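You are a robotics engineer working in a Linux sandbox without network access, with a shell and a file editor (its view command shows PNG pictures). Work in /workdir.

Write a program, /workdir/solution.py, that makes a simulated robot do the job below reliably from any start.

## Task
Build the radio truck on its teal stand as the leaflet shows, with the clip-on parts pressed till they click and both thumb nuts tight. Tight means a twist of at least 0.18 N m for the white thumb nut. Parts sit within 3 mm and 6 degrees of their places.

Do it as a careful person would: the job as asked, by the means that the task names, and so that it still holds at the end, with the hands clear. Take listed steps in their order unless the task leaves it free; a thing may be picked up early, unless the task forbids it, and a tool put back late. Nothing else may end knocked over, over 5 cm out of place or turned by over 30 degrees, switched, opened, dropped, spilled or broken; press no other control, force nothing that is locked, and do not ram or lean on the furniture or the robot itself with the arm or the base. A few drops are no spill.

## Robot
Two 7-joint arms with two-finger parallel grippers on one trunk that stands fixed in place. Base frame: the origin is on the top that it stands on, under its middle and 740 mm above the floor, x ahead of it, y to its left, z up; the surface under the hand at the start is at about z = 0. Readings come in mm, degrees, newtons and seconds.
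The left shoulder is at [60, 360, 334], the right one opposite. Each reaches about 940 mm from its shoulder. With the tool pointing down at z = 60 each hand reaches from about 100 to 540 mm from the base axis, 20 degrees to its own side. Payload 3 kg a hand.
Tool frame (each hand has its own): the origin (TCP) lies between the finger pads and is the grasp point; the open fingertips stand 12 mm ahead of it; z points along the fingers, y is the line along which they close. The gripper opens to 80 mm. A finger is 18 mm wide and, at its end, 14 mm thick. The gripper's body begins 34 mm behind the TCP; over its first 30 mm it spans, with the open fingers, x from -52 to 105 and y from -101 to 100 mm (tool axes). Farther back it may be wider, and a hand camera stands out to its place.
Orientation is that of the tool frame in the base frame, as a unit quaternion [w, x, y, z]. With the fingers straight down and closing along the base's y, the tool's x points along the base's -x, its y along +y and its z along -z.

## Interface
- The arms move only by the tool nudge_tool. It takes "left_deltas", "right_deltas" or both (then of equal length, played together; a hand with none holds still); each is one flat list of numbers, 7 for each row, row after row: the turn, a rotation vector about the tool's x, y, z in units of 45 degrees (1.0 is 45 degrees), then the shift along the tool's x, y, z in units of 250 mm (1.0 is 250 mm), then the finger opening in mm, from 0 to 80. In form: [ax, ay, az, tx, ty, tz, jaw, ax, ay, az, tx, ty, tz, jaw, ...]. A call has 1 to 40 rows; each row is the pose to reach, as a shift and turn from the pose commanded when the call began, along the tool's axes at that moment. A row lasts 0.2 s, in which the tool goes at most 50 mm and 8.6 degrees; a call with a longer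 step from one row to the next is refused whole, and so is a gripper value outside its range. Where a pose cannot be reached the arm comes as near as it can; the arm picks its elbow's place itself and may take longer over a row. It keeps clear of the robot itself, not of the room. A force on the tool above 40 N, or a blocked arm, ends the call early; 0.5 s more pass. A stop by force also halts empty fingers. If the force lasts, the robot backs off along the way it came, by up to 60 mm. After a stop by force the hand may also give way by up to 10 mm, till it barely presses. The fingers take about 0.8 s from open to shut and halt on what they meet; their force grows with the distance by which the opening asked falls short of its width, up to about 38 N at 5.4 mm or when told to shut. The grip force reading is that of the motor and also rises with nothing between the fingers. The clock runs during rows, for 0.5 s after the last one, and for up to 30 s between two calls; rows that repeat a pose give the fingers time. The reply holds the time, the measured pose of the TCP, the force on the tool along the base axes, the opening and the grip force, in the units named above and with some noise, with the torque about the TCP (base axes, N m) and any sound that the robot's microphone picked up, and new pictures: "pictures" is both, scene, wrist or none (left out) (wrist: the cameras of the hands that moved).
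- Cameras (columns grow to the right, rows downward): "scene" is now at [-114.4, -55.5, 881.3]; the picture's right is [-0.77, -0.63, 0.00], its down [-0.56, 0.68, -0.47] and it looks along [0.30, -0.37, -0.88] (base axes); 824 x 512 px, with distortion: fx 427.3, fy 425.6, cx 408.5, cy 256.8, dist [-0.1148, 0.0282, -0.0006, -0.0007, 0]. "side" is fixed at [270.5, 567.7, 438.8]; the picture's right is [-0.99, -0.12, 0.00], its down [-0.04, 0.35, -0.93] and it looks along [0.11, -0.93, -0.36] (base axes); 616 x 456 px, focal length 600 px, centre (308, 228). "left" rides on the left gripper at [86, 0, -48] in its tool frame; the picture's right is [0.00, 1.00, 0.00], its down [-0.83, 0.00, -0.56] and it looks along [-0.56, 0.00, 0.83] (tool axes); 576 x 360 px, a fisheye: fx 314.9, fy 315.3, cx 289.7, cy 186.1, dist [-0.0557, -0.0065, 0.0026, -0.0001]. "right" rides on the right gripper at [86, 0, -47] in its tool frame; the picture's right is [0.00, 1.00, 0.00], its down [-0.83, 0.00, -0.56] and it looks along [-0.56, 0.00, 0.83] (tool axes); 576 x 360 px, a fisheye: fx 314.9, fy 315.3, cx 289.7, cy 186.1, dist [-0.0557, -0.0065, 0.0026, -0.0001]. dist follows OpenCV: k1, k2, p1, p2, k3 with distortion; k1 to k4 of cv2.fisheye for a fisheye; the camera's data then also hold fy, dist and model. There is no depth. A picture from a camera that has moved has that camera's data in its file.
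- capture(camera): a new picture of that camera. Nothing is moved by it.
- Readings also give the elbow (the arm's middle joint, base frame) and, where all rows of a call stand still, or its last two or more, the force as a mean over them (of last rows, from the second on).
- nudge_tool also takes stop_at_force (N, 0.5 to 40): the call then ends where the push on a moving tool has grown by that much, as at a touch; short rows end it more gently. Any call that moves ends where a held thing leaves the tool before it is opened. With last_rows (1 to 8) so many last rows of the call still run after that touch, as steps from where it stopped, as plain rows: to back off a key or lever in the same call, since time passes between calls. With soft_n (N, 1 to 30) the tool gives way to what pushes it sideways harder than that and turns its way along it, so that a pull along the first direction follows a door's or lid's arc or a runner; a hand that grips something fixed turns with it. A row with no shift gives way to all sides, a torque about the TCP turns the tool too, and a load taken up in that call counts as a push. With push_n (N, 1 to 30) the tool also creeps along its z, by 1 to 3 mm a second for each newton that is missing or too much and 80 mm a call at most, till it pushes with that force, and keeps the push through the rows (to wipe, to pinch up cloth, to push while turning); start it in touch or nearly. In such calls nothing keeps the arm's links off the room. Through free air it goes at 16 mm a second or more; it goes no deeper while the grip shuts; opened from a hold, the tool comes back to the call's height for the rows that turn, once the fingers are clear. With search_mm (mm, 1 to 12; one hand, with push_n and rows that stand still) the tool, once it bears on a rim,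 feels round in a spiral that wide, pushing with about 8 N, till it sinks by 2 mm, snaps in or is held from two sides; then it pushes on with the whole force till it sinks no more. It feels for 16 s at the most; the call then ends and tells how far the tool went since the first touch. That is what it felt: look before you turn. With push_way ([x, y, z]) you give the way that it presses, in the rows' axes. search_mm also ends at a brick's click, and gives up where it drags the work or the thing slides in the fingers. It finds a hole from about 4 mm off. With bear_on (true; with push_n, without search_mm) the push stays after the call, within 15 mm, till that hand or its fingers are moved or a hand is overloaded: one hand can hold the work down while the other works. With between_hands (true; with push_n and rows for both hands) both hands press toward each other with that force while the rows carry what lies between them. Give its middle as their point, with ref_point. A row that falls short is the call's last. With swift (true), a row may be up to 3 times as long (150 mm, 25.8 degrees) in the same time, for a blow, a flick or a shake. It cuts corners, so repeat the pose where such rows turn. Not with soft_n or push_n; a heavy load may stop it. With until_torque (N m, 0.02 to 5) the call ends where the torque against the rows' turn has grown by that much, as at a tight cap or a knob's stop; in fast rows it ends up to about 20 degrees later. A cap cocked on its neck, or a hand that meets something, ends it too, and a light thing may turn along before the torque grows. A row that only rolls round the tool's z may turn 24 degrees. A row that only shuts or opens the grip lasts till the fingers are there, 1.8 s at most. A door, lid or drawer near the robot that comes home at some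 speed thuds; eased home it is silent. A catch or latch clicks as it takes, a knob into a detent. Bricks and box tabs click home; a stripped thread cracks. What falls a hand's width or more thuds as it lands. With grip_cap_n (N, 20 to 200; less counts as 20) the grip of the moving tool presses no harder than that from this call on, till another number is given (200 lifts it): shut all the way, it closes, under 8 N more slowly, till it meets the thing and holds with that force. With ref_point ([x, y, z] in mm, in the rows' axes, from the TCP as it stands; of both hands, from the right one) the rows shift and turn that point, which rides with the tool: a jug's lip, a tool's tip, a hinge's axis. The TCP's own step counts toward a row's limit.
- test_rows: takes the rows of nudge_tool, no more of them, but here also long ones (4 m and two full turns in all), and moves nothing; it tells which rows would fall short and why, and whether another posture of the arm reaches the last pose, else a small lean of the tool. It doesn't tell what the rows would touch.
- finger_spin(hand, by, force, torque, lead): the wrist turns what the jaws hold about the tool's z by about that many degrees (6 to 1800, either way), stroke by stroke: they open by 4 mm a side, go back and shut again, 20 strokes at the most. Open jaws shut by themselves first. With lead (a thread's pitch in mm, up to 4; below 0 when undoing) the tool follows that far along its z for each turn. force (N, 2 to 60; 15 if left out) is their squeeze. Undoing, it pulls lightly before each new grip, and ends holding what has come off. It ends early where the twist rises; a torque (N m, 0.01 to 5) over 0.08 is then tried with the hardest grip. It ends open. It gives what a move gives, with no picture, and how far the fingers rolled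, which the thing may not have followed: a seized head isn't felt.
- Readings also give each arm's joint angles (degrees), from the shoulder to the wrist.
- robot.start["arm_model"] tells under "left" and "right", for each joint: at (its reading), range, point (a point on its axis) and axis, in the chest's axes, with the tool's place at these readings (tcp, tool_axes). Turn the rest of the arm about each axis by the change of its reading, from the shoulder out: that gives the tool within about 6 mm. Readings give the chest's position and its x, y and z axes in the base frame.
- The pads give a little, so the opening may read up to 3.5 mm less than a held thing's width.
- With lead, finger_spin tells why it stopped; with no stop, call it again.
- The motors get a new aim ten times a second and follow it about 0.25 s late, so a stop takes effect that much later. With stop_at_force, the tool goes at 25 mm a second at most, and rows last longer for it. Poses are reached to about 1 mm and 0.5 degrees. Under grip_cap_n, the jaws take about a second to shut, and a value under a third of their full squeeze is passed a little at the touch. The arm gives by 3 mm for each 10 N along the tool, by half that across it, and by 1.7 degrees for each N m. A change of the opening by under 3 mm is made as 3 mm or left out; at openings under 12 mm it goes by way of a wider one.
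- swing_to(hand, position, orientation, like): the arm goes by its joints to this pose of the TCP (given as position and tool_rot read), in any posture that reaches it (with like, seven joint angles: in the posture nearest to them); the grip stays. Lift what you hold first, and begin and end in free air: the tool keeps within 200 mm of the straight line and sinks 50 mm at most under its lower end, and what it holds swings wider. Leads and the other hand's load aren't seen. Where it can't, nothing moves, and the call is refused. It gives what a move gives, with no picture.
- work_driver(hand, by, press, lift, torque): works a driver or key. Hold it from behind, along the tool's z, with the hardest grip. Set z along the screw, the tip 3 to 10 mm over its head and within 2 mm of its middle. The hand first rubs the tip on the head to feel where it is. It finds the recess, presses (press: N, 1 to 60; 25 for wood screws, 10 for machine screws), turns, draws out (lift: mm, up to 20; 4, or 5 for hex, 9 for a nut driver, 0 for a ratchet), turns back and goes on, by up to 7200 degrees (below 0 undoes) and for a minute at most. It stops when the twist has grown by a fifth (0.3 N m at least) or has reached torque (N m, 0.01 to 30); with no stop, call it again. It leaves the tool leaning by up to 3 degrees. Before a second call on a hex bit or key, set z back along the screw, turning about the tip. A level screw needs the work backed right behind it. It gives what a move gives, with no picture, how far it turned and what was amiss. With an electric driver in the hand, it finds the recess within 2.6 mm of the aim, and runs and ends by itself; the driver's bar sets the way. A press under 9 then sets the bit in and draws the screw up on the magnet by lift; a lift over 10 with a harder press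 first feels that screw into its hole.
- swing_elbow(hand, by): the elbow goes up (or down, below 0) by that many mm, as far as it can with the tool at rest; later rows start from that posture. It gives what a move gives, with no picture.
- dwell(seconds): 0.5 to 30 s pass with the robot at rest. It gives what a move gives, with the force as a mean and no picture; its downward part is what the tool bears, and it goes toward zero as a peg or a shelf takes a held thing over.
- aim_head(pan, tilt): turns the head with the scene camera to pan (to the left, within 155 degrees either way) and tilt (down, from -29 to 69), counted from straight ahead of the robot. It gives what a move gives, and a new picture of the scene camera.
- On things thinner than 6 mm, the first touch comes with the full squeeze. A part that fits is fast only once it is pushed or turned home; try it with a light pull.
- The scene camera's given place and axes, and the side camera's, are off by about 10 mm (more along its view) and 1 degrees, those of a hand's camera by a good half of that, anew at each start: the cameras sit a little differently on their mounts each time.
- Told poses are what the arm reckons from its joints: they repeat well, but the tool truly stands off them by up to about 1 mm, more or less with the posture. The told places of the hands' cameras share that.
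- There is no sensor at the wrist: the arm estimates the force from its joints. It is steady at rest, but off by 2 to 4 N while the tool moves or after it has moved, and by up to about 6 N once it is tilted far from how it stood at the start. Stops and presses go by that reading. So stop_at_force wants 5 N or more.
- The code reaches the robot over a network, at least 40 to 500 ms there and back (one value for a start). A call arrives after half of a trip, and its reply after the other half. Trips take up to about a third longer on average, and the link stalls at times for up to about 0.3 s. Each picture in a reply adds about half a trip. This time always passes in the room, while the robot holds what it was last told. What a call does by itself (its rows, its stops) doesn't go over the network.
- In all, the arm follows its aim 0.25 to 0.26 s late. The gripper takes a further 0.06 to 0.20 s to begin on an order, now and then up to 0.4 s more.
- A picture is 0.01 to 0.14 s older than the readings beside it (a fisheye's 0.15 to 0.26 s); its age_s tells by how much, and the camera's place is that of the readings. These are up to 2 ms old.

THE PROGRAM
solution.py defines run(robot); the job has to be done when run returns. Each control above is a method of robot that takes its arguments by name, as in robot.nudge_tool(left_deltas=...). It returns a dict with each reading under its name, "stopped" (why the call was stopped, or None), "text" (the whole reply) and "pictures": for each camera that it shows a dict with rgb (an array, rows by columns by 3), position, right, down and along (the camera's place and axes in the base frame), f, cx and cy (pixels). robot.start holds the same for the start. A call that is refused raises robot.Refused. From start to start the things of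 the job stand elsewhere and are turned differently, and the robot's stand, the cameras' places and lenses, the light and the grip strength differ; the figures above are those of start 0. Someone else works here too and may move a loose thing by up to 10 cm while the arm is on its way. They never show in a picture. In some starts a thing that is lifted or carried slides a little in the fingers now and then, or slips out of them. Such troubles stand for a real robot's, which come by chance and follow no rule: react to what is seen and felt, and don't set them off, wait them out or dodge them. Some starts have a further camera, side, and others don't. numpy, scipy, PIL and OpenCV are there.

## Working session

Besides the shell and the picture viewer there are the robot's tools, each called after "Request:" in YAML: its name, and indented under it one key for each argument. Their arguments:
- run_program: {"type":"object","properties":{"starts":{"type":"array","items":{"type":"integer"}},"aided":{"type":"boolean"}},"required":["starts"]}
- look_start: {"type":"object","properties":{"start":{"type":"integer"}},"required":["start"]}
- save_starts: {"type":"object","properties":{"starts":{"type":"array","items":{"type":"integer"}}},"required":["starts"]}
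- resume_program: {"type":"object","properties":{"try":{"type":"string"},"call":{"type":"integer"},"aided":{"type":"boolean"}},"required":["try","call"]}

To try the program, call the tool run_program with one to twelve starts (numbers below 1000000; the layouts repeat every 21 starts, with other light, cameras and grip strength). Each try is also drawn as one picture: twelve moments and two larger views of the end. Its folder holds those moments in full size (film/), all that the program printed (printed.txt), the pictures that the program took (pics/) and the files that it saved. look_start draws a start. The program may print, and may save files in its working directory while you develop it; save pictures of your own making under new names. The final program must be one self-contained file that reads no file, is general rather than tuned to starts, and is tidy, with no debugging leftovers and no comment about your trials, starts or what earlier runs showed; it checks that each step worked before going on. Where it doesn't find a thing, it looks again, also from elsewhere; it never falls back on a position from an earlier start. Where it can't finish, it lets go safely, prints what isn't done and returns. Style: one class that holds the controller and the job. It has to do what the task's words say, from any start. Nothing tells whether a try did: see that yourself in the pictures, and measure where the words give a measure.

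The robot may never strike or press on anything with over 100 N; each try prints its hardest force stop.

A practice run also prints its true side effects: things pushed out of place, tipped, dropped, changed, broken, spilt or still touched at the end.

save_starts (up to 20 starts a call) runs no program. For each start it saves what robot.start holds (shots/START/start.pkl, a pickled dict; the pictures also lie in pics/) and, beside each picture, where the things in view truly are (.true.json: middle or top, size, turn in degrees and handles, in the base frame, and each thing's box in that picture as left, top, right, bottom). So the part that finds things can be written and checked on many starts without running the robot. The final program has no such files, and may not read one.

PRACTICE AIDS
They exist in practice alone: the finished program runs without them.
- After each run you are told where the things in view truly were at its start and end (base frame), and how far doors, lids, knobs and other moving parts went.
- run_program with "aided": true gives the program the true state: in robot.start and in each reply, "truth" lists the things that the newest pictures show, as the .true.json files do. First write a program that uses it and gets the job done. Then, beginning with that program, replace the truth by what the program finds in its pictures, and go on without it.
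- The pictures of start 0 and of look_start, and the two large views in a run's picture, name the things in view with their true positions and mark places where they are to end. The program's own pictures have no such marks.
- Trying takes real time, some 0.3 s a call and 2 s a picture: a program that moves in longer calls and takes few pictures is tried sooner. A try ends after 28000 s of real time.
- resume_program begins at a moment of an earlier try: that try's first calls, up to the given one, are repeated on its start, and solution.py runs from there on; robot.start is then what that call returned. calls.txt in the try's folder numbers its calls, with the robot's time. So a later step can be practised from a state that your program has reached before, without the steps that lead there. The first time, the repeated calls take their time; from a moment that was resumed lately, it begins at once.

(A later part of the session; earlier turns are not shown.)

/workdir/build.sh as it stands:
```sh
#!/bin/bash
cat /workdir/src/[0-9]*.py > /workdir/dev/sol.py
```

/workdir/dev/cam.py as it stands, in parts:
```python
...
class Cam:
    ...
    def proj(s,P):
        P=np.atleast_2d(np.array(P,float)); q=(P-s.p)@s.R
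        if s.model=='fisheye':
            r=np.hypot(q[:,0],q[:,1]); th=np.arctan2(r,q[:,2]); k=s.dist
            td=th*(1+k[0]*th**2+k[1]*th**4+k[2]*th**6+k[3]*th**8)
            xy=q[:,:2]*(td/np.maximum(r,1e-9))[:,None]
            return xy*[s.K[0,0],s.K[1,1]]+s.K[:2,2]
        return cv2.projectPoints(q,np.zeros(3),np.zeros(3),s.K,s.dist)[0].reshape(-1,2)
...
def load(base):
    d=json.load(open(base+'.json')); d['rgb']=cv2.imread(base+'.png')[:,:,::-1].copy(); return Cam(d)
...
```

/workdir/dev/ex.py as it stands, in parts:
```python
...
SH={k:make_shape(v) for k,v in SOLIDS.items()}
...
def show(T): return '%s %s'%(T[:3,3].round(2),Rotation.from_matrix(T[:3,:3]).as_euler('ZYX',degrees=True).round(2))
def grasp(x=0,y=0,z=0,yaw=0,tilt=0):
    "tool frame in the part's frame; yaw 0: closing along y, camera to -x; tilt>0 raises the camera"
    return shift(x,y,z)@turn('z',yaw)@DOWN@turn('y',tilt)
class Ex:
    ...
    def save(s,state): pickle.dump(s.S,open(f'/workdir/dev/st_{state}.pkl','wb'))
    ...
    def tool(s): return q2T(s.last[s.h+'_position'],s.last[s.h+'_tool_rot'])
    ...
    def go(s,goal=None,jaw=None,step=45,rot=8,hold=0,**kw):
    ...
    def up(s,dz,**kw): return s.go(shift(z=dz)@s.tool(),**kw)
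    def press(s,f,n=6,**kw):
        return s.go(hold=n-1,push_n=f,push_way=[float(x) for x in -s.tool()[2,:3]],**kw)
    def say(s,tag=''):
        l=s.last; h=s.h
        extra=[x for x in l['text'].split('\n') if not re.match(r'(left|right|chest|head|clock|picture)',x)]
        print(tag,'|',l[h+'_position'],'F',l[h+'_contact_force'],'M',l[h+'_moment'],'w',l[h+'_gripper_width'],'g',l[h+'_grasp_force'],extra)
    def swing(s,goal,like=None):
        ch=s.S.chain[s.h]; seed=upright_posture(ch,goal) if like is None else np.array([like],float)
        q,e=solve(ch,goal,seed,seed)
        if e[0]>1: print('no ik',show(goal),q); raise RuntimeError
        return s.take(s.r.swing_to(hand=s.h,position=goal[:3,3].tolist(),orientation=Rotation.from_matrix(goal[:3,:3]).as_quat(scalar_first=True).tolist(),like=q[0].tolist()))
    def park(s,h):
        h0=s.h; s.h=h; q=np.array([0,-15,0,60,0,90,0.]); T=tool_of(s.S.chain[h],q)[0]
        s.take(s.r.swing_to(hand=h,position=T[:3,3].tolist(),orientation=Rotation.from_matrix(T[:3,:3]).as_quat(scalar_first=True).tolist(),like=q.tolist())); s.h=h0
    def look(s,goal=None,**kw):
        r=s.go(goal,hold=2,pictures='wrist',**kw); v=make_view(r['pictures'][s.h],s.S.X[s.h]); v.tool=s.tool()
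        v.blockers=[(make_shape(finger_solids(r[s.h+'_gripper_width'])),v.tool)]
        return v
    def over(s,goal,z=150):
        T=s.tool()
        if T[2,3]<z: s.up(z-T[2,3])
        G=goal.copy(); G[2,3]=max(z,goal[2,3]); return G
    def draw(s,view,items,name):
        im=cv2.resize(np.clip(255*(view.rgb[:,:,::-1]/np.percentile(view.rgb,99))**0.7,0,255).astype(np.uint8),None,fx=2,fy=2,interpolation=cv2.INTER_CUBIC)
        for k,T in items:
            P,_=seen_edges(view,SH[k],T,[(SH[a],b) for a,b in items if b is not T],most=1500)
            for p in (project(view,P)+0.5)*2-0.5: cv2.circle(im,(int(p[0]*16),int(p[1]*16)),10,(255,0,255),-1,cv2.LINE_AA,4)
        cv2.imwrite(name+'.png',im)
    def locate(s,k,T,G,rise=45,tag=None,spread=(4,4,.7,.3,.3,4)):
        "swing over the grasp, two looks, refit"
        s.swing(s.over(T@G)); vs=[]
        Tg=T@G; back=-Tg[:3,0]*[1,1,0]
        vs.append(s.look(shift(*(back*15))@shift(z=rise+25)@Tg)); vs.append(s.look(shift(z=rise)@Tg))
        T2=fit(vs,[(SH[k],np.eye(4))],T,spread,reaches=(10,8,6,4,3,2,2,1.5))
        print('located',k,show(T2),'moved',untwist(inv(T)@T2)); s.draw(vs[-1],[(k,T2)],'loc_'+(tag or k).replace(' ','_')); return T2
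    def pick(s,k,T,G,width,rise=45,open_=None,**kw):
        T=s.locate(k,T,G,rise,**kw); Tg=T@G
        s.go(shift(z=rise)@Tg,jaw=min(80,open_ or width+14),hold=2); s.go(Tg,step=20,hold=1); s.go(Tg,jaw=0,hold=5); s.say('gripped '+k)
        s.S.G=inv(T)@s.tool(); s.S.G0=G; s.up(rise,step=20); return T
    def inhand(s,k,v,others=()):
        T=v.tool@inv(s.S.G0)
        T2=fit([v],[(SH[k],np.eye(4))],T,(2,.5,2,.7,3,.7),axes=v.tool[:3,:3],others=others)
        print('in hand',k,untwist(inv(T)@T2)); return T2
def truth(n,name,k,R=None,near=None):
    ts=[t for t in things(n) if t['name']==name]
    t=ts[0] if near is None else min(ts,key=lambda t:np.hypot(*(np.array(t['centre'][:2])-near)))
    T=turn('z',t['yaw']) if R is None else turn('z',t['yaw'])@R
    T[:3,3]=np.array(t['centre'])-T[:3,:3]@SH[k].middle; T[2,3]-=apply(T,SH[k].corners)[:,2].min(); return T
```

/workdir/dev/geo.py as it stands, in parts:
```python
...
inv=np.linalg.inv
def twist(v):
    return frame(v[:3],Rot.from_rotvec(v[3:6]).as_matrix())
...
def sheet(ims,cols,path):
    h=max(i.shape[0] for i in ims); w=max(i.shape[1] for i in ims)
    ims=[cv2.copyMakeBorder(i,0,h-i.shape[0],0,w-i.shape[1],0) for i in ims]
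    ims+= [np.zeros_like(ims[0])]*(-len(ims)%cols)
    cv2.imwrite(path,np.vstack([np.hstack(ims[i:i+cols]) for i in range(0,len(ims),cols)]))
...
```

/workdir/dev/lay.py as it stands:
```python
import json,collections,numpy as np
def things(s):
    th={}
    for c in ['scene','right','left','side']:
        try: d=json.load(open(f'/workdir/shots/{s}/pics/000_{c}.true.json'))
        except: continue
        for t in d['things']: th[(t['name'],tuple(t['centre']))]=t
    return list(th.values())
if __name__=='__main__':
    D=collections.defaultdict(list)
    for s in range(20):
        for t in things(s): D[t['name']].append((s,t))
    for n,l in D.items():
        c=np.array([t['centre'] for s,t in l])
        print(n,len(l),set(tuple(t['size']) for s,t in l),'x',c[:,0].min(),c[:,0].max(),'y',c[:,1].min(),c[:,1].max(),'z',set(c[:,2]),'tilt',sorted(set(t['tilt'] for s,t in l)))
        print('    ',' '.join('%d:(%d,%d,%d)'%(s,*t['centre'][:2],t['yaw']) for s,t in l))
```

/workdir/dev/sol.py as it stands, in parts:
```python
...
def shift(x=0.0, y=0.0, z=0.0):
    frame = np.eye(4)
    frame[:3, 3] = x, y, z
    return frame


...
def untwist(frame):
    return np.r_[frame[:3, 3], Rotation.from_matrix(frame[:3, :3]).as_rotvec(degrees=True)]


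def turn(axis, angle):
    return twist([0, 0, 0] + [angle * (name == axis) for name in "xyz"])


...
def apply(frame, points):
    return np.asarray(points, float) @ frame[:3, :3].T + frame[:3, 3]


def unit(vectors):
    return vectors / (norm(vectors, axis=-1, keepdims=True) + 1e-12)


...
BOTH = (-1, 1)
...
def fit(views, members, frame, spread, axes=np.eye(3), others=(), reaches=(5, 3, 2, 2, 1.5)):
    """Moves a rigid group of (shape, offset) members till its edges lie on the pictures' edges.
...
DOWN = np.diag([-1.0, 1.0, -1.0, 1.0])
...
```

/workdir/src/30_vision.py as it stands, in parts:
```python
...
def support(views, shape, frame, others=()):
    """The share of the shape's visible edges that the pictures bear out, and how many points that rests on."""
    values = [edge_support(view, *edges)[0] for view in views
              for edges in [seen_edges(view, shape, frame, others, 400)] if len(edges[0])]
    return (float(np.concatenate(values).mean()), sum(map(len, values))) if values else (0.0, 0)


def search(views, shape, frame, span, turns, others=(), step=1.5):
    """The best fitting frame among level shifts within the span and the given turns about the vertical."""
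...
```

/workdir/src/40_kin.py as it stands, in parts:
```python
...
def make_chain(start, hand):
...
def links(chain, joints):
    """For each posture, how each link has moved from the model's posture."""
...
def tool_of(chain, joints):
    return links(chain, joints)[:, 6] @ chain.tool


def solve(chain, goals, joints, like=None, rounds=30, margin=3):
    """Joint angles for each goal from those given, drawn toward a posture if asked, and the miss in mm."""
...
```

View /workdir/m1.png

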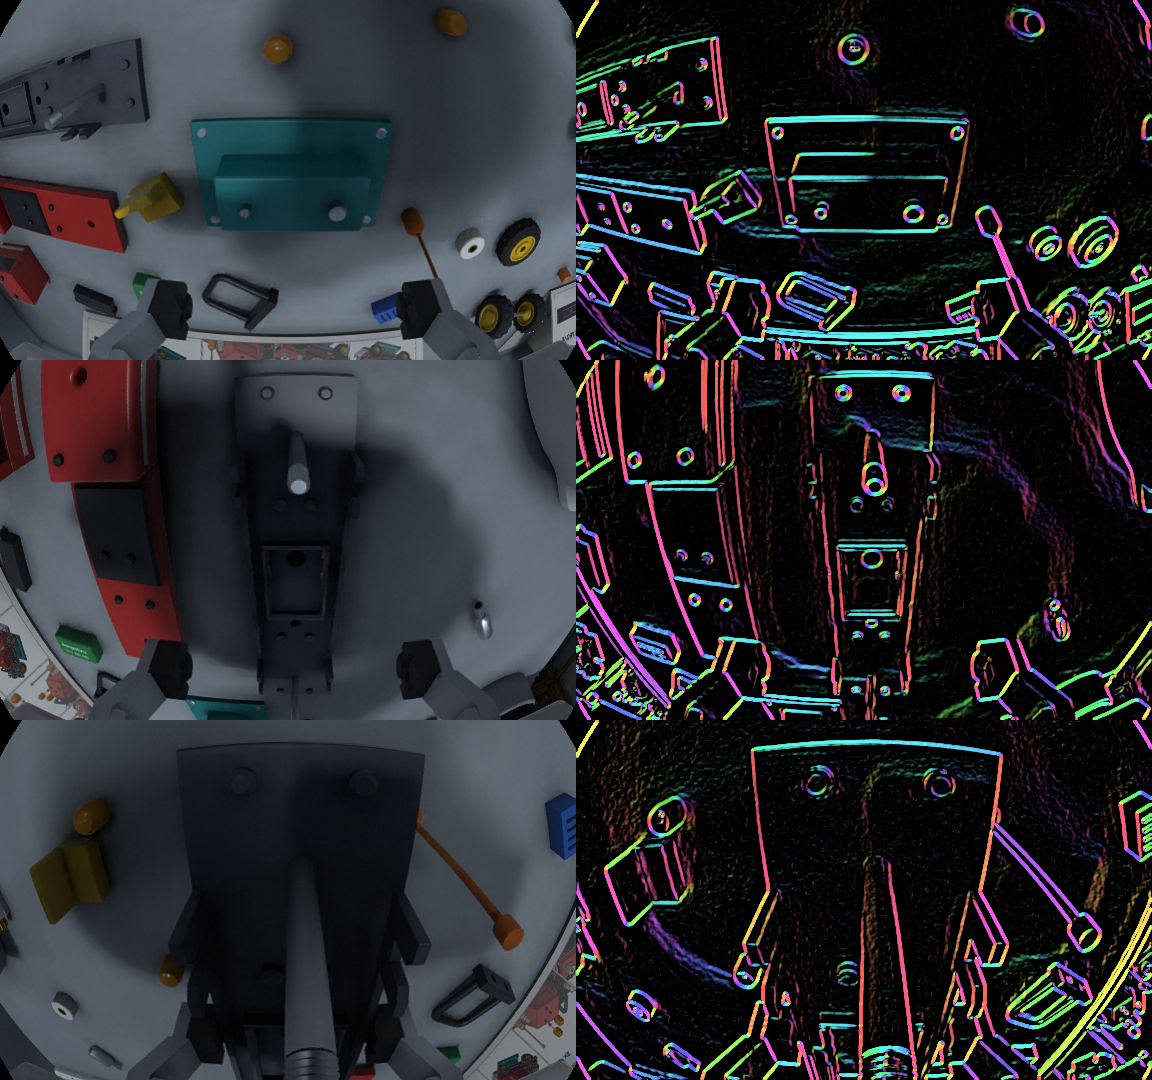

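```bash
cd /workdir; python - <<'EOF'
s=open('dev/ex.py').read()
s=s.replace("T2=fit(vs,[(SH[k],np.eye(4))],T,spread,reaches=(10,8,6,4,3,2,2,1.5))","T2=fit(vs,[(SH[k],np.eye(4))],search(vs,SH[k],T,15,[0] if k in('nut','beacon','aerial','spare wheel') else range(-4,5,2)),spread)")
s=s.replace("'moved',untwist(inv(T)@T2));","'moved',untwist(inv(T)@T2),'support %.2f'%support(vs,SH[k],T2)[0]);")
open('dev/ex.py','w').write(s)
EOF
cat > solution.py <<'EOF'
import sys; sys.path.insert(0,'/workdir/dev')
from ex import *
def run(robot):
    e=Ex(robot); S=e.S; S.X['left']=pickle.load(open('/workdir/dev/X.pkl','rb'))['left3']
    e.park('right'); e.swing(shift(350,0,300)@DOWN)
    St=S.P['stand']=e.locate('stand',shift(324,0,0)@turn('z',-90),grasp(z=70,yaw=90))
    G=grasp(z=34,x=-6); T=e.pick("seat",truth(3,"truck seat","seat"),G,30)
    D=shift(200,150,0)@turn('z',-20)@G; e.go(e.over(D)); e.go(shift(z=.5)@D); e.go(jaw=60,hold=3); e.up(100,jaw=80); S.P['seat']=D@inv(G)
    G=grasp(z=88,yaw=90); T=e.pick("aerial",truth(3,"truck aerial","aerial"),G,8)
    e.draw(v:=e.look(),[('aerial',e.inhand('aerial',v))],'h0')
    D=shift(430,330,0)@turn('z',-95)@G; e.go(e.over(D,200)); e.go(shift(z=.5)@D); e.go(jaw=30,hold=3); e.up(100,jaw=80); S.P['aerial']=D@inv(G)
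    G=grasp(x=-28,z=15,yaw=0,tilt=0); T=e.pick('chassis',truth(3,'truck chassis','chassis'),G,52,rise=70)
    e.up(60)
    D=St@shift(z=33)@G
    e.go(shift(0,50,0)@e.tool()@inv(G)@turn('z',90)@G)
    e.go(e.over(D))
    e.go(shift(z=9)@D,step=10); e.say('above'); print(D[:3,3])
    e.go(shift(z=-3)@D,step=3,stop_at_force=6); e.say('down')
    e.press(15); e.say('press15')
    e.press(28); e.say('press28')
    e.go(shift(z=8)@e.tool(),step=2); e.go(shift(z=3)@e.tool(),step=2,stop_at_force=8); e.say('pull')
    e.press(20); e.say('press20')
    e.go(jaw=75,hold=3); e.up(80,jaw=80)
    v=e.look(); C=S.P['chassis']=fit([v],[(SH['chassis'],np.eye(4))],St@shift(z=33),(1,1,2,1,1,1)); print('chassis',untwist(inv(St)@C)); e.draw(v,[('chassis',C),('stand',St)],'h3')
    e.save('a')
    e.go(C@grasp(x=-110,z=60),jaw=0); e.go(C@grasp(x=-110,z=24),hold=2)
    for f in (4,8,15,25): e.press(f); e.say('end %d'%f)
    e.draw(e.look(),[('chassis',C)],'h4')
    e.up(80); v=e.look(); C2=fit([v],[(SH['chassis'],np.eye(4))],C,(1,1,2,1,1,1)); print('chassis',untwist(inv(St)@C2))
EOF
```

```text
(no output)
```

Request:
run_program:
  starts: [3]

```text
start 3: the program ran to its end; ended at 103 s after 61 calls; force stops 0; side effects: none; picture: runs/014_start3/film.png
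truly, at the start (base frame, mm): truck chassis middle [255.0, -206.0, 33.0], turned 89.0 degrees; truck battery middle [454.0, -135.0, 9.0], turned 172.0 degrees; plain axle middle [510.0, 281.0, 27.0], turned 166.0 degrees; geared axle middle [220.0, 255.0, 27.0], turned 111.0 degrees; truck body middle [352.0, -249.0, 18.0], turned -96.0 degrees; spare wheel middle [393.0, 221.0, 9.0], turned 73.0 degrees; truck motor middle [87.0, 35.0, 10.0], turned -165.0 degrees; radio receiver middle [471.0, 98.0, 8.0], turned -148.0 degrees; truck bumper middle [488.0, -226.0, 7.0], turned 163.0 degrees; bull bar middle [422.0, -440.0, 13.0], turned 18.0 degrees; white thumb nut middle [113.0, -71.0, 7.0], turned -133.0 degrees; white thumb nut middle [388.0, 154.0, 7.0], turned 152.0 degrees; truck seat middle [339.0, -95.0, 17.0], turned 25.0 degrees; roll bar middle [452.0, -49.0, 6.0], turned -119.0 degrees; truck aerial middle [359.0, 88.0, 46.0], turned -95.0 degrees; exhaust stack middle [112.0, -168.0, 7.0], turned -55.0 degrees
truly, at the end (base frame, mm): truck chassis middle [325.0, 0.0, 67.0], turned -90.0 degrees; truck battery middle [454.0, -135.0, 9.0], turned 172.0 degrees; plain axle middle [510.0, 281.0, 27.0], turned 166.0 degrees; geared axle middle [220.0, 255.0, 27.0], turned 111.0 degrees; truck body middle [352.0, -249.0, 18.0], turned -96.0 degrees; spare wheel middle [393.0, 221.0, 9.0], turned 73.0 degrees; truck motor middle [87.0, 35.0, 10.0], turned -165.0 degrees; radio receiver middle [471.0, 98.0, 8.0], turned -148.0 degrees; truck bumper middle [488.0, -226.0, 7.0], turned 163.0 degrees; bull bar middle [422.0, -440.0, 13.0], turned 18.0 degrees; white thumb nut middle [113.0, -71.0, 7.0], turned -133.0 degrees; white thumb nut middle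 [388.0, 154.0, 7.0], turned 152.0 degrees; truck seat middle [203.0, 142.0, 17.0], turned -19.0 degrees; roll bar middle [452.0, -49.0, 6.0], turned -119.0 degrees; truck aerial middle [430.0, 331.0, 46.0], turned -95.0 degrees; exhaust stack middle [112.0, -168.0, 7.0], turned -55.0 degrees
 -0.46  -0.23] [-89.57  -0.07  -0.02] moved [ 0.46  0.45 -0.23 -0.02 -0.07  0.43] support 0.64
located seat [339.59 -95.33  -0.3 ] [25.27  0.01 -0.01] moved [-0.61 -0.54 -0.4  -0.01  0.01  0.27] support 0.62
gripped seat | [334.0, -97.9, 33.9] F [0.8, -1.1, 2.7] M [0.15, 0.28, 0.03] w 33.1 g 44.8 []
!! miss 8.2 | [198.1, 144.8, 150.9] F [-2.1, -0.7, -0.5] M [0.12, -0.17, 0.09] w 33.1 g 44.3 []
!! miss 107.4 | [198.5, 144.2, 141.5] F [0.9, -1.5, 1.6] M [0.14, 0.17, 0.19] w 33.1 g 43.6 []
located aerial [358.33  87.57  -0.19] [-95.36  -0.02   0.1 ] moved [ 0.49 -0.63 -0.19  0.1  -0.02 -0.36] support 0.68
gripped aerial | [358.4, 87.6, 88.4] F [-1.4, -0.8, 4.8] M [0.37, -0.12, 0.01] w 4.7 g 44.2 []
in hand aerial [ 0.19 -0.36 -0.63 -0.17 -0.03 -0.01]
located chassis [ 254.25 -205.91   -0.23] [89.42 -0.09 -0.  ] moved [ 0.08  0.75 -0.33 -0.   -0.09  0.42] support 0.38
gripped chassis | [254.4, -233.7, 15.2] F [0.2, -0.3, 1.9] M [-0.1, 0.09, -0.09] w 51.9 g 44.0 []
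above | [324.0, 28.0, 56.8] F [1.9, -0.4, 0.7] M [-0.12, 0.14, 0.09] w 51.9 g 43.9 []
[324.26  27.59  47.74]
down | [324.0, 27.7, 53.6] F [0.1, -0.5, 1.4] M [-0.04, -0.01, 0.04] w 51.9 g 44.2 ["stopped in row 4 (left hand): the force on the tool changed by as much as was asked; the commanded pose now lies on the row's line, as far along as the tool got"]
press15 | [324.5, 27.6, 50.4] F [-3.7, 3.7, 16.4] M [-0.14, -0.03, 0.03] w 51.9 g 43.7 []
press28 | [324.6, 27.6, 50.3] F [-6.1, 6.9, 28.6] M [-0.06, 0.0, 0.0] w 51.9 g 44.6 []
!! miss 7.8 | [324.5, 27.6, 50.5] F [-1.6, 0.6, 5.4] M [-0.15, -0.06, 0.02] w 51.9 g 43.9 []
pull | [324.3, 27.7, 52.3] F [0.1, -1.4, 0.2] M [0.16, 0.01, 0.08] w 51.9 g 44.1 []
press20 | [324.6, 27.9, 50.2] F [-4.2, 2.9, 19.5] M [0.26, 0.06, 0.01] w 51.9 g 44.5 []
!! miss 6.0 | [324.1, 28.4, 124.2] F [-0.5, 0.0, -1.2] M [0.07, -0.06, -0.07] w 79.6 g 0.0 []
chassis [ 0.09  0.51 34.08 -0.05 -0.04 -0.  ]
!! miss 3.5 | [325.1, 110.4, 60.9] F [-3.7, 6.3, 11.6] M [-0.49, -0.25, 0.05] w 0.0 g 34.2 []
end 4 | [324.2, 109.5, 60.7] F [-1.3, 0.1, 3.9] M [-0.04, -0.02, 0.07] w 0.0 g 34.2 []
end 8 | [324.1, 109.9, 58.6] F [-1.3, 3.9, 5.6] M [-0.23, -0.04, 0.06] w 0.0 g 34.2 []
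end 15 | [324.2, 110.4, 57.4] F [-2.9, 7.2, 13.8] M [-0.56, -0.06, 0.09] w 0.0 g 34.5 []
end 25 | [324.8, 111.7, 55.2] F [-6.4, 13.4, 25.5] M [-1.05, -0.27, 0.06] w 0.0 g 34.1 []
!! miss 10.3 | [323.9, 106.8, 126.1] F [0.0, -0.6, 1.3] M [0.08, -0.02, 0.0] w 0.0 g 34.2 []
chassis [ 0.4   0.52 34.01 -0.09  0.16 -0.31]
```

```bash
cd /workdir; tail -12 runs/014_start3/calls.txt | head -5; cat > solution.py <<'EOF'
import sys; sys.path.insert(0,'/workdir/dev')
from ex import *
def run(robot):
    e=Ex(robot,'a'); S=e.S; C=S.P['chassis']; print(robot.start.keys())
    e.go(C@grasp(x=-112,z=70,tilt=-20),jaw=0); e.go(C@grasp(x=-113,z=30,tilt=-20),hold=2)
    for f in (3,6,10,15,25): e.press(f); e.say('end %d'%f)
    print(e.last['text'])
    e.draw(e.look(),[('chassis',C)],'h4'); cv2.imwrite('sc.png',robot.capture(camera='scene')['pictures']['scene']['rgb'][:,:,::-1])
    e.up(80); v=e.look(); C2=fit([v],[(SH['chassis'],np.eye(4))],C,(1,1,2,1,1,1)); print('chassis',untwist(inv(C)@C2))
EOF
```

```text
50 86.9 s nudge_tool
51 87.9 s nudge_tool
52 89.1 s nudge_tool
53 90.8 s nudge_tool
54 92.0 s nudge_tool
```

Request:
resume_program:
  try: "014_start3"
  call: 52

```text
start 3: the program ran to its end; ended at 105 s after 11 calls; force stops 0; side effects: none; picture: runs/015_start3/film.png
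truly, at the start (base frame, mm): truck chassis middle [255.0, -206.0, 33.0], turned 89.0 degrees; truck battery middle [454.0, -135.0, 9.0], turned 172.0 degrees; plain axle middle [510.0, 281.0, 27.0], turned 166.0 degrees; geared axle middle [220.0, 255.0, 27.0], turned 111.0 degrees; truck body middle [352.0, -249.0, 18.0], turned -96.0 degrees; spare wheel middle [393.0, 221.0, 9.0], turned 73.0 degrees; truck motor middle [87.0, 35.0, 10.0], turned -165.0 degrees; radio receiver middle [471.0, 98.0, 8.0], turned -148.0 degrees; truck bumper middle [488.0, -226.0, 7.0], turned 163.0 degrees; bull bar middle [422.0, -440.0, 13.0], turned 18.0 degrees; white thumb nut middle [113.0, -71.0, 7.0], turned -133.0 degrees; white thumb nut middle [388.0, 154.0, 7.0], turned 152.0 degrees; truck seat middle [339.0, -95.0, 17.0], turned 25.0 degrees; roll bar middle [452.0, -49.0, 6.0], turned -119.0 degrees; truck aerial middle [359.0, 88.0, 46.0], turned -95.0 degrees; exhaust stack middle [112.0, -168.0, 7.0], turned -55.0 degrees
truly, at the end (base frame, mm): truck chassis middle [325.0, 0.0, 67.0], turned -90.0 degrees; truck battery middle [454.0, -135.0, 9.0], turned 172.0 degrees; plain axle middle [510.0, 281.0, 27.0], turned 166.0 degrees; geared axle middle [220.0, 255.0, 27.0], turned 111.0 degrees; truck body middle [352.0, -249.0, 18.0], turned -96.0 degrees; spare wheel middle [393.0, 221.0, 9.0], turned 73.0 degrees; truck motor middle [87.0, 35.0, 10.0], turned -165.0 degrees; radio receiver middle [471.0, 98.0, 8.0], turned -148.0 degrees; truck bumper middle [488.0, -226.0, 7.0], turned 163.0 degrees; bull bar middle [422.0, -440.0, 13.0], turned 18.0 degrees; white thumb nut middle [113.0, -71.0, 7.0], turned -133.0 degrees; white thumb nut middle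 [388.0, 154.0, 7.0], turned 152.0 degrees; truck seat middle [203.0, 142.0, 17.0], turned -19.0 degrees; roll bar middle [452.0, -49.0, 6.0], turned -119.0 degrees; truck aerial middle [430.0, 331.0, 46.0], turned -95.0 degrees; exhaust stack middle [112.0, -168.0, 7.0], turned -55.0 degrees
dict_keys(['stopped', 'text', 'clock', 'left_position', 'left_tool_rot', 'left_contact_force', 'left_mean force', 'left_moment', 'left_gripper_width', 'left_grasp_force', 'left_joint angles', 'left_elbow', 'right_position', 'right_tool_rot', 'right_contact_force', 'right_mean force', 'right_moment', 'right_gripper_width', 'right_grasp_force', 'right_joint angles', 'right_elbow', "left joints allow a turn about the tool's z of", 'chest position', 'chest axes', 'head pan, tilt', 'pictures', 'arm_model'])
end 3 | [323.5, 112.2, 63.2] F [-1.4, -0.6, 3.5] M [0.08, 0.04, 0.1] w 0.0 g 34.4 []
end 6 | [323.4, 112.4, 60.9] F [-1.4, -0.3, 1.8] M [0.05, 0.01, 0.08] w 0.0 g 34.3 []
end 10 | [323.5, 112.4, 52.1] F [-0.4, -0.4, 3.6] M [0.17, 0.01, 0.1] w 0.0 g 33.6 []
end 15 | [323.5, 112.5, 39.7] F [-2.1, 0.9, 3.1] M [0.06, -0.17, 0.06] w 0.0 g 34.0 []
end 25 | [325.0, 114.9, 28.4] F [0.1, 8.5, 13.5] M [-0.92, -0.06, 0.21] w 0.0 g 33.9 []
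clock: 101.0
left_position: [325.0, 114.9, 28.4]
left_tool_rot: [0.134, 0.689, 0.7, -0.134]
left_contact_force: [0.1, 8.5, 13.5]
left_mean force: [-0.55, 5.24, 11.98]
left_moment: [-0.92, -0.06, 0.21]
left_gripper_width: 0.0
left_grasp_force: 33.9
left_joint angles: [71.0, 18.7, -22.6, 152.6, 109.6, 21.9, -146.3]
left_elbow: [145.9, 206.2, 609.0]
right_position: [479.3, -360.1, 906.2]
right_tool_rot: [0.383, -0.002, 0.924, 0.0]
right_contact_force: [-1.4, -0.2, 3.0]
right_mean force: [-1.77, 0.03, 3.12]
right_moment: [0.2, 0.19, 0.12]
right_gripper_width: 80.0
right_grasp_force: 0.0
right_joint angles: [-1.6, -15.3, 0.9, 60.5, 0.7, 89.7, -0.5]
right_elbow: [56.1, -359.0, 660.8]
left joints allow a turn about the tool's z of: [70.0, -270.0]
chest position: [-0.1, 0.0, 333.9]
chest axes: [[1.0, 0.0, 0.0001], [0.0, 1.0, 0.0], [-0.0001, 0.0, 1.0]]
head pan, tilt: [-12.6, 62.3]
!! miss 7.6 | [323.5, 109.4, 103.2] F [0.5, 0.8, -0.9] M [-0.1, 0.09, -0.05] w 0.0 g 34.2 []
chassis [-0.2  -0.04  0.11 -0.1   0.07 -0.72]
```

```bash
cd /workdir
cat >> dev/ex.py <<'EOF'
def unload(e):
    T=e.tool(); f=np.array(e.last.get(e.h+'_mean force',e.last[e.h+'_contact_force']))@T[:3,:3]
    e.go(T@shift(*(f*[.15,.15,.3]))); 
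def truckfit(e,v,held=()):
    S=e.S; mem=[(SH[k],T) for k,T in S.on]
    C=fit([v],mem,S.P['chassis'],(1.5,1.5,1,.3,.3,.7),others=[(SH[k],T) for k,T in held]); print('truck moved',untwist(inv(S.P['chassis'])@C)); return C
def steps(e,n,dz=.6):
    for i in range(n):
        e.go(shift(z=-dz)@e.tool(),hold=2); e.say('step')
EOF
cat > solution.py <<'EOF'
import sys; sys.path.insert(0,'/workdir/dev')
from ex import *
def run(robot):
    e=Ex(robot,'a'); S=e.S; C=S.P['chassis']; S.on=[('chassis',np.eye(4))]
    G=grasp(z=17.5,yaw=0); T=e.pick('receiver',truth(3,'radio receiver','receiver'),G,32)
    L=shift(37,0,8); D=C@L@G; e.go(e.over(D))
    v=e.look(shift(z=25)@D); H=e.inhand('receiver',v); C=truckfit(e,v,[('receiver',H)]); e.draw(v,[('receiver',H),('chassis',C)],'h1')
    D=C@L@inv(H)@v.tool; print('seat z',D[:3,3])
    e.go(shift(z=6)@D,step=10,hold=1); e.say('above')
    steps(e,22,.8)
    unload(e); e.say('unloaded'); e.go(jaw=45,hold=3); e.up(50,jaw=60)
    v=e.look(); C=truckfit(e,v); H=fit([v],[(SH['receiver'],np.eye(4))],C@L,(1,1,2,1,1,1)); print('on truck',untwist(inv(C@L)@H)); e.draw(v,[('receiver',H),('chassis',C)],'h2')
    S.on.append(('receiver',L)); e.save('b')
EOF
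```

```text
(no output)
```

Request:
resume_program:
  try: "014_start3"
  call: 52

```text
start 3: the program ran to its end; ended at 139 s after 38 calls; force stops 0; side effects: none; picture: runs/016_start3/film.png
truly, at the start (base frame, mm): truck chassis middle [255.0, -206.0, 33.0], turned 89.0 degrees; truck battery middle [454.0, -135.0, 9.0], turned 172.0 degrees; plain axle middle [510.0, 281.0, 27.0], turned 166.0 degrees; geared axle middle [220.0, 255.0, 27.0], turned 111.0 degrees; truck body middle [352.0, -249.0, 18.0], turned -96.0 degrees; spare wheel middle [393.0, 221.0, 9.0], turned 73.0 degrees; truck motor middle [87.0, 35.0, 10.0], turned -165.0 degrees; radio receiver middle [471.0, 98.0, 8.0], turned -148.0 degrees; truck bumper middle [488.0, -226.0, 7.0], turned 163.0 degrees; bull bar middle [422.0, -440.0, 13.0], turned 18.0 degrees; white thumb nut middle [113.0, -71.0, 7.0], turned -133.0 degrees; white thumb nut middle [388.0, 154.0, 7.0], turned 152.0 degrees; truck seat middle [339.0, -95.0, 17.0], turned 25.0 degrees; roll bar middle [452.0, -49.0, 6.0], turned -119.0 degrees; truck aerial middle [359.0, 88.0, 46.0], turned -95.0 degrees; exhaust stack middle [112.0, -168.0, 7.0], turned -55.0 degrees
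truly, at the end (base frame, mm): truck chassis middle [325.0, 0.0, 67.0], turned -89.0 degrees; truck battery middle [454.0, -135.0, 9.0], turned 172.0 degrees; plain axle middle [510.0, 281.0, 27.0], turned 166.0 degrees; geared axle middle [220.0, 255.0, 27.0], turned 111.0 degrees; truck body middle [352.0, -249.0, 18.0], turned -96.0 degrees; spare wheel middle [393.0, 221.0, 9.0], turned 73.0 degrees; truck motor middle [87.0, 35.0, 10.0], turned -165.0 degrees; radio receiver middle [326.0, -37.0, 50.0], turned -89.0 degrees; truck bumper middle [488.0, -226.0, 7.0], turned 163.0 degrees; bull bar middle [422.0, -440.0, 13.0], turned 18.0 degrees; white thumb nut middle [113.0, -71.0, 7.0], turned -133.0 degrees; white thumb nut middle [388.0, 154.0, 7.0], turned 152.0 degrees; truck seat middle [203.0, 142.0, 17.0], turned -19.0 degrees; roll bar middle [452.0, -49.0, 6.0], turned -119.0 degrees; truck aerial middle [430.0, 331.0, 46.0], turned -95.0 degrees; exhaust stack middle [112.0, -168.0, 7.0], turned -55.0 degrees
 97.7, 17.3] F [-1.3, 0.4, 1.8] M [-0.04, -0.13, -0.06] w 30.8 g 44.0 []
in hand receiver [-0.06  0.42  0.61 -0.17  1.16  0.01]
truck moved [-0.35 -0.27  0.22  0.    0.01  0.01]
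seat z [324.55 -36.84  59.02]
above | [325.6, -36.8, 65.0] F [-1.0, -1.4, 1.9] M [0.14, -0.18, -0.04] w 30.8 g 43.8 []
step | [325.2, -37.0, 64.0] F [-0.5, -0.4, 1.2] M [0.08, -0.14, -0.05] w 30.8 g 44.2 []
step | [325.2, -36.8, 63.0] F [1.1, -1.3, 1.4] M [0.18, 0.05, -0.08] w 30.8 g 44.2 []
step | [325.3, -36.9, 62.7] F [1.9, -0.6, 3.8] M [0.13, 0.12, -0.05] w 30.8 g 44.6 []
step | [325.3, -36.9, 62.6] F [1.5, -0.3, 5.0] M [0.16, 0.12, -0.06] w 30.8 g 43.5 []
step | [325.3, -36.9, 62.6] F [1.0, 0.5, 7.5] M [0.17, 0.17, -0.06] w 30.8 g 44.3 []
step | [325.3, -36.9, 62.5] F [0.5, 1.6, 10.2] M [0.17, 0.2, -0.07] w 30.8 g 44.4 []
step | [325.3, -36.9, 62.5] F [0.4, 1.5, 10.1] M [0.18, 0.21, -0.07] w 30.8 g 43.9 []
step | [325.2, -36.9, 62.4] F [-0.1, 2.3, 12.8] M [0.21, 0.24, -0.09] w 30.8 g 44.2 []
step | [325.2, -36.9, 62.4] F [-0.6, 3.1, 15.5] M [0.21, 0.27, -0.09] w 30.8 g 44.6 []
step | [325.1, -36.8, 62.3] F [-1.6, 4.2, 18.1] M [0.22, 0.27, -0.07] w 30.8 g 43.8 []
step | [325.1, -36.8, 62.2] F [-1.4, 4.2, 17.9] M [0.21, 0.3, -0.1] w 30.8 g 43.9 []
step | [325.1, -36.7, 62.1] F [-1.7, 4.9, 20.4] M [0.25, 0.35, -0.09] w 30.8 g 43.7 []
step | [325.0, -36.7, 62.0] F [-2.4, 5.6, 23.2] M [0.25, 0.36, -0.1] w 30.8 g 43.9 []
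step | [324.7, -36.5, 58.9] F [-4.8, 5.7, 15.4] M [0.22, 0.01, -0.03] w 30.8 g 44.2 ['heard: snap']
step | [324.7, -36.5, 58.9] F [-6.7, 6.3, 18.5] M [0.23, 0.03, -0.01] w 30.8 g 44.1 []
step | [324.7, -36.5, 58.9] F [-4.8, 6.2, 20.3] M [0.27, 0.02, -0.03] w 30.8 g 44.2 []
step | [324.8, -36.6, 58.9] F [-7.6, 10.8, 24.3] M [0.25, 0.02, -0.03] w 30.8 g 44.3 []
step | [324.8, -36.6, 58.9] F [-7.5, 10.7, 24.4] M [0.27, 0.02, -0.03] w 30.8 g 43.6 []
step | [324.7, -36.5, 58.9] F [-6.1, 8.1, 25.5] M [0.28, 0.03, -0.04] w 30.8 g 44.5 []
step | [324.7, -36.6, 58.9] F [-6.2, 11.6, 28.8] M [0.29, 0.03, -0.04] w 30.8 g 44.2 []
step | [324.8, -36.6, 58.9] F [-6.8, 12.5, 31.3] M [0.31, 0.05, -0.04] w 30.8 g 43.3 []
step | [324.8, -36.6, 58.8] F [-7.4, 13.3, 33.9] M [0.29, 0.05, -0.04] w 30.8 g 44.7 []
!! miss 10.3 | [324.5, -36.1, 58.9] F [1.8, -0.9, 5.9] M [0.08, 0.09, -0.13] w 30.8 g 44.7 []
unloaded | [324.5, -36.1, 58.9] F [1.8, -0.9, 5.9] M [0.08, 0.09, -0.13] w 30.8 g 44.7 []
truck moved [-0.48 -0.6  -0.07  0.    0.02  0.64]
on truck [-0.32  0.05  0.22  0.09 -0.13  0.01]
```

```bash
cd /workdir; cut -c1-170 runs/016_start3/printed.txt | head -22
```

```text
located receiver [470.17  97.15  -0.12] [-147.86    0.     -0.  ] moved [ 1.16  0.28 -0.22 -0.    0.    0.14] support 0.75
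gripped receiver | [470.2, 97.7, 17.3] F [-1.3, 0.4, 1.8] M [-0.04, -0.13, -0.06] w 30.8 g 44.0 []
in hand receiver [-0.06  0.42  0.61 -0.17  1.16  0.01]
truck moved [-0.35 -0.27  0.22  0.    0.01  0.01]
seat z [324.55 -36.84  59.02]
above | [325.6, -36.8, 65.0] F [-1.0, -1.4, 1.9] M [0.14, -0.18, -0.04] w 30.8 g 43.8 []
step | [325.2, -37.0, 64.0] F [-0.5, -0.4, 1.2] M [0.08, -0.14, -0.05] w 30.8 g 44.2 []
step | [325.2, -36.8, 63.0] F [1.1, -1.3, 1.4] M [0.18, 0.05, -0.08] w 30.8 g 44.2 []
step | [325.3, -36.9, 62.7] F [1.9, -0.6, 3.8] M [0.13, 0.12, -0.05] w 30.8 g 44.6 []
step | [325.3, -36.9, 62.6] F [1.5, -0.3, 5.0] M [0.16, 0.12, -0.06] w 30.8 g 43.5 []
step | [325.3, -36.9, 62.6] F [1.0, 0.5, 7.5] M [0.17, 0.17, -0.06] w 30.8 g 44.3 []
step | [325.3, -36.9, 62.5] F [0.5, 1.6, 10.2] M [0.17, 0.2, -0.07] w 30.8 g 44.4 []
step | [325.3, -36.9, 62.5] F [0.4, 1.5, 10.1] M [0.18, 0.21, -0.07] w 30.8 g 43.9 []
step | [325.2, -36.9, 62.4] F [-0.1, 2.3, 12.8] M [0.21, 0.24, -0.09] w 30.8 g 44.2 []
step | [325.2, -36.9, 62.4] F [-0.6, 3.1, 15.5] M [0.21, 0.27, -0.09] w 30.8 g 44.6 []
step | [325.1, -36.8, 62.3] F [-1.6, 4.2, 18.1] M [0.22, 0.27, -0.07] w 30.8 g 43.8 []
step | [325.1, -36.8, 62.2] F [-1.4, 4.2, 17.9] M [0.21, 0.3, -0.1] w 30.8 g 43.9 []
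step | [325.1, -36.7, 62.1] F [-1.7, 4.9, 20.4] M [0.25, 0.35, -0.09] w 30.8 g 43.7 []
step | [325.0, -36.7, 62.0] F [-2.4, 5.6, 23.2] M [0.25, 0.36, -0.1] w 30.8 g 43.9 []
step | [324.7, -36.5, 58.9] F [-4.8, 5.7, 15.4] M [0.22, 0.01, -0.03] w 30.8 g 44.2 ['heard: snap']
step | [324.7, -36.5, 58.9] F [-6.7, 6.3, 18.5] M [0.23, 0.03, -0.01] w 30.8 g 44.1 []
step | [324.7, -36.5, 58.9] F [-4.8, 6.2, 20.3] M [0.27, 0.02, -0.03] w 30.8 g 44.2 []
```

```bash
cd /workdir; sed -n 1,14p runs/016_start3/calls.txt; tail -3 runs/016_start3/calls.txt; cat >> dev/ex.py <<'EOF'
def settle(e,goal,n=4,quiet=False):
    for i in range(n):
        e.go(goal,step=10,hold=1); d=untwist(inv(goal)@e.tool())
        if not quiet: print('  settle',d)
        if norm(d[:3])<0.2 and norm(d[3:])<0.25: break
EOF
cat > solution.py <<'EOF'
import sys; sys.path.insert(0,'/workdir/dev')
from ex import *
def run(robot):
    e=Ex(robot,'a'); S=e.S; C=S.P['chassis']; S.on=[('chassis',np.eye(4))]; S.jaw['left']=0
    G=S.G0=grasp(z=17.5,yaw=0); L=shift(37,0,8); D=C@L@G
    settle(e,shift(z=25)@D)
    v=e.look(); H=e.inhand('receiver',v); C=truckfit(e,v,[('receiver',H)]); e.draw(v,[('receiver',H),('chassis',C)],'h1')
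    D=C@L@inv(H)@v.tool; print('seat',show(D))
    D[:3,:3]=(C@L@G)[:3,:3]; D[:2,3]=324.65,-36.7
    settle(e,shift(z=5)@D); e.say('above')
    for f in (4,6,8,10,13,16,20,24,28):
        e.press(f,n=8); e.say(f)
        if 'snap' in e.last['text']: break
EOF
```

```text
1 3.8 s swing_to
2 5.4 s swing_to
3 6.8 s swing_to
4 8.0 s nudge_tool
5 9.3 s nudge_tool
6 10.3 s nudge_tool
7 11.8 s swing_to
8 13.2 s nudge_tool
9 14.5 s nudge_tool
10 15.9 s nudge_tool
11 17.3 s nudge_tool
12 19.1 s nudge_tool
13 20.3 s nudge_tool
14 21.4 s nudge_tool
88 136.5 s nudge_tool
89 137.5 s nudge_tool
90 138.8 s nudge_tool
```

Request:
resume_program:
  try: "016_start3"
  call: 60

```text
start 3: the program ran to its end; ended at 130 s after 16 calls; force stops 0; side effects: truck receiver is still touched; picture: runs/017_start3/film.png
truly, at the start (base frame, mm): truck chassis middle [255.0, -206.0, 33.0], turned 89.0 degrees; truck battery middle [454.0, -135.0, 9.0], turned 172.0 degrees; plain axle middle [510.0, 281.0, 27.0], turned 166.0 degrees; geared axle middle [220.0, 255.0, 27.0], turned 111.0 degrees; truck body middle [352.0, -249.0, 18.0], turned -96.0 degrees; spare wheel middle [393.0, 221.0, 9.0], turned 73.0 degrees; truck motor middle [87.0, 35.0, 10.0], turned -165.0 degrees; radio receiver middle [471.0, 98.0, 8.0], turned -148.0 degrees; truck bumper middle [488.0, -226.0, 7.0], turned 163.0 degrees; bull bar middle [422.0, -440.0, 13.0], turned 18.0 degrees; white thumb nut middle [113.0, -71.0, 7.0], turned -133.0 degrees; white thumb nut middle [388.0, 154.0, 7.0], turned 152.0 degrees; truck seat middle [339.0, -95.0, 17.0], turned 25.0 degrees; roll bar middle [452.0, -49.0, 6.0], turned -119.0 degrees; truck aerial middle [359.0, 88.0,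 46.0], turned -95.0 degrees; exhaust stack middle [112.0, -168.0, 7.0], turned -55.0 degrees
truly, at the end (base frame, mm): truck chassis middle [325.0, -1.0, 67.0], turned -90.0 degrees; truck battery middle [454.0, -135.0, 9.0], turned 172.0 degrees; plain axle middle [510.0, 281.0, 27.0], turned 166.0 degrees; geared axle middle [220.0, 255.0, 27.0], turned 111.0 degrees; truck body middle [352.0, -249.0, 18.0], turned -96.0 degrees; spare wheel middle [393.0, 221.0, 9.0], turned 73.0 degrees; truck motor middle [87.0, 35.0, 10.0], turned -165.0 degrees; radio receiver middle [325.0, -37.0, 50.0], turned -89.0 degrees; truck bumper middle [488.0, -226.0, 7.0], turned 163.0 degrees; bull bar middle [422.0, -440.0, 13.0], turned 18.0 degrees; white thumb nut middle [113.0, -71.0, 7.0], turned -133.0 degrees; white thumb nut middle [388.0, 154.0, 7.0], turned 152.0 degrees; truck seat middle [203.0, 142.0, 17.0], turned -19.0 degrees; roll bar middle [452.0, -49.0, 6.0], turned -119.0 degrees; truck aerial middle [430.0, 331.0, 46.0], turned -95.0 degrees; exhaust stack middle [112.0, -168.0, 7.0], turned -55.0 degrees
  settle [-0.95  0.21  0.42 -0.15  0.02 -0.05]
  settle [-0.55  0.31 -0.28 -0.15  0.02 -0.05]
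  settle [-0.55  0.31 -0.18 -0.15  0.02 -0.05]
  settle [ 0.76 -0.28  0.71  0.33  0.19 -0.05]
in hand receiver [ 0.06  0.11  0.19 -0.03  1.03  0.06]
truck moved [-0.34 -0.46 -0.01  0.02 -0.01  0.06]
seat [324.74 -36.74  59.21] [  90.43    1.15 -179.98]
  settle [-0.    0.55 -0.09  0.11 -0.37  0.01]
  settle [ 0.01 -0.65 -0.19 -0.22  0.12  0.01]
  settle [-0.3   0.45  0.01 -0.05  0.12  0.01]
  settle [-0.09 -0.75 -0.09 -0.22  0.12  0.01]
above | [323.9, -36.8, 64.3] F [-1.3, -2.4, 4.1] M [0.17, -0.07, 0.04] w 30.8 g 43.7 []
4 | [324.0, -36.7, 64.2] F [-1.3, -2.3, 4.2] M [0.18, -0.06, 0.05] w 30.8 g 43.8 []
6 | [324.2, -36.8, 60.4] F [-1.3, -0.5, 5.1] M [0.01, -0.11, 0.06] w 30.8 g 44.0 []
8 | [324.4, -36.8, 60.3] F [-1.9, 1.0, 9.3] M [0.0, -0.06, 0.05] w 30.8 g 44.5 []
10 | [324.5, -36.8, 60.3] F [-1.8, 1.2, 9.6] M [0.0, -0.05, 0.05] w 30.8 g 43.6 []
13 | [324.7, -36.9, 60.2] F [-2.7, 2.0, 12.1] M [0.02, -0.07, 0.04] w 30.8 g 44.8 []
16 | [324.8, -36.9, 60.1] F [-3.2, 2.8, 14.6] M [0.02, -0.03, 0.04] w 30.8 g 43.8 []
20 | [324.6, -36.9, 59.0] F [-4.6, 5.7, 20.8] M [0.07, 0.08, 0.06] w 30.8 g 43.7 ['heard: snap']
```

```bash
cd /workdir
cd src; cat >> 40_kin.py <<'EOF'

def arm_balls(chain):
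    """Balls that cover the arm in the model's posture: link, centre and radius."""
    _, shoulder, upper, elbow, _, wrist, flange = chain.points
    fore = chain.axes[4] * np.sign(chain.axes[4] @ (wrist - elbow))
    balls = [(0, shoulder + s * 68 * chain.axes[1], 62) for s in BOTH]
    balls += [(1, shoulder + share * (upper - shoulder), 62) for share in (0.3, 0.6)] + [(2, upper, 62)]
    balls += [(2, elbow + s * 62 * chain.axes[3], 60) for s in BOTH]
    balls += [(3, wrist - back * fore, 62) for back in (370, 300, 235)]
    balls += [(4, wrist - back * fore + 80 * chain.axes[5], radius) for back, radius in ((150, 42), (75, 42), (0, 50))]
    balls += [(5, wrist, 57), (5, wrist + 35 * chain.axes[5], 50), (5, flange, 54)]
    hand = [(0, 0, -155, 48), (0, 0, -120, 46), (92, 0, -64, 27), (55, 0, -80, 18), (-40, 0, -62, 24)]
    hand += [(0, y, z, radius) for y in (-80, -40, 0, 40, 80) for z, radius in ((-54, 25), (-80, 31))]
    hand += [(0, y, -10, 24) for y in (-42, -14, 14, 42)]
    balls += [(6, apply(chain.tool, ball[:3]), ball[3]) for ball in hand]
    link, centre, radius = map(np.array, zip(*balls))
    return Record(link=link, centre=centre, radius=radius.astype(float))


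def ball_centres(chain, balls, joints):
    frames = links(chain, joints)[:, balls.link]
    return (frames[..., :3, :3] @ balls.centre[:, :, None])[..., 0] + frames[..., :3, 3]


def between(start, end, shares):
    """Frames along the straight way from one frame to another."""
    step = untwist(inv(start) @ end)
    return np.array([start @ twist(step * share) for share in shares])


def follow(chain, joints, frames):
    """The postures that the arm takes along these frames when it moves its joints least, and the worst miss."""
    postures, worst = [], 0
    for frame in frames:
        joints, miss = solve(chain, frame, joints, rounds=4)
        postures.append(joints[0])
        worst = max(worst, miss[0])
    return np.array(postures), worst

EOF
../build.sh; cd ../dev; cat > t_b.py <<'EOF'
from ex import *
from cam import Cam
ims=[]
for s in (0,3):
    st=pickle.load(open(f'/workdir/shots/{s}/start.pkl','rb'))
    for cn in ('scene',)+(('side',) if 'side' in st['pictures'] and s==0 else ()):
        c=Cam(st['pictures'][cn]); im=np.clip(255*(c.rgb[:,:,::-1]/200.)**0.7,0,255).astype(np.uint8).copy()
        for h in('left','right'):
            ch=make_chain(st,h); B=arm_balls(ch); P=ball_centres(ch,B,st[h+'_joint angles'])[0]
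            for p,r in zip(P,B.radius):
                d=unit(p-c.p); 
                if d@c.R[:,2]<0.55: continue
                u=unit(np.cross(d,[0,0,1])); v=np.cross(d,u); a=np.linspace(0,6.28,30)
                cv2.polylines(im,[c.proj(p+r*(np.outer(np.cos(a),u)+np.outer(np.sin(a),v))).astype(np.int32)],True,(0,0,255),1,cv2.LINE_AA)
        ims.append(im)
from geo import sheet
sheet(ims,2,'../m1.png')
st=pickle.load(open(f'/workdir/shots/3/start.pkl','rb')); ch=make_chain(st,'left')
qs=np.array([[68,33.5,4,110.2,-3.6,36.5,-196.2],[77.4,18.6,-10.6,124.6,5.6,37.4,-117.9],[77.3,-2,-24.9,152.8,-1.9,29.1,-35.9]])
T=tool_of(ch,qs)
for i in(0,1): print(follow(ch,qs[i],between(T[i],T[i+1],np.linspace(0,1,15)))[0][-1],qs[i+1])
EOF
python t_b.py
```

```text
[  80.63   18.83  -13.82  124.56    7.33   37.51 -119.1 ] [  77.4   18.6  -10.6  124.6    5.6   37.4 -117.9]
[ 79.41  -2.04 -27.04 152.8   -2.07  29.1  -35.78] [ 77.3  -2.  -24.9 152.8  -1.9  29.1 -35.9]
```

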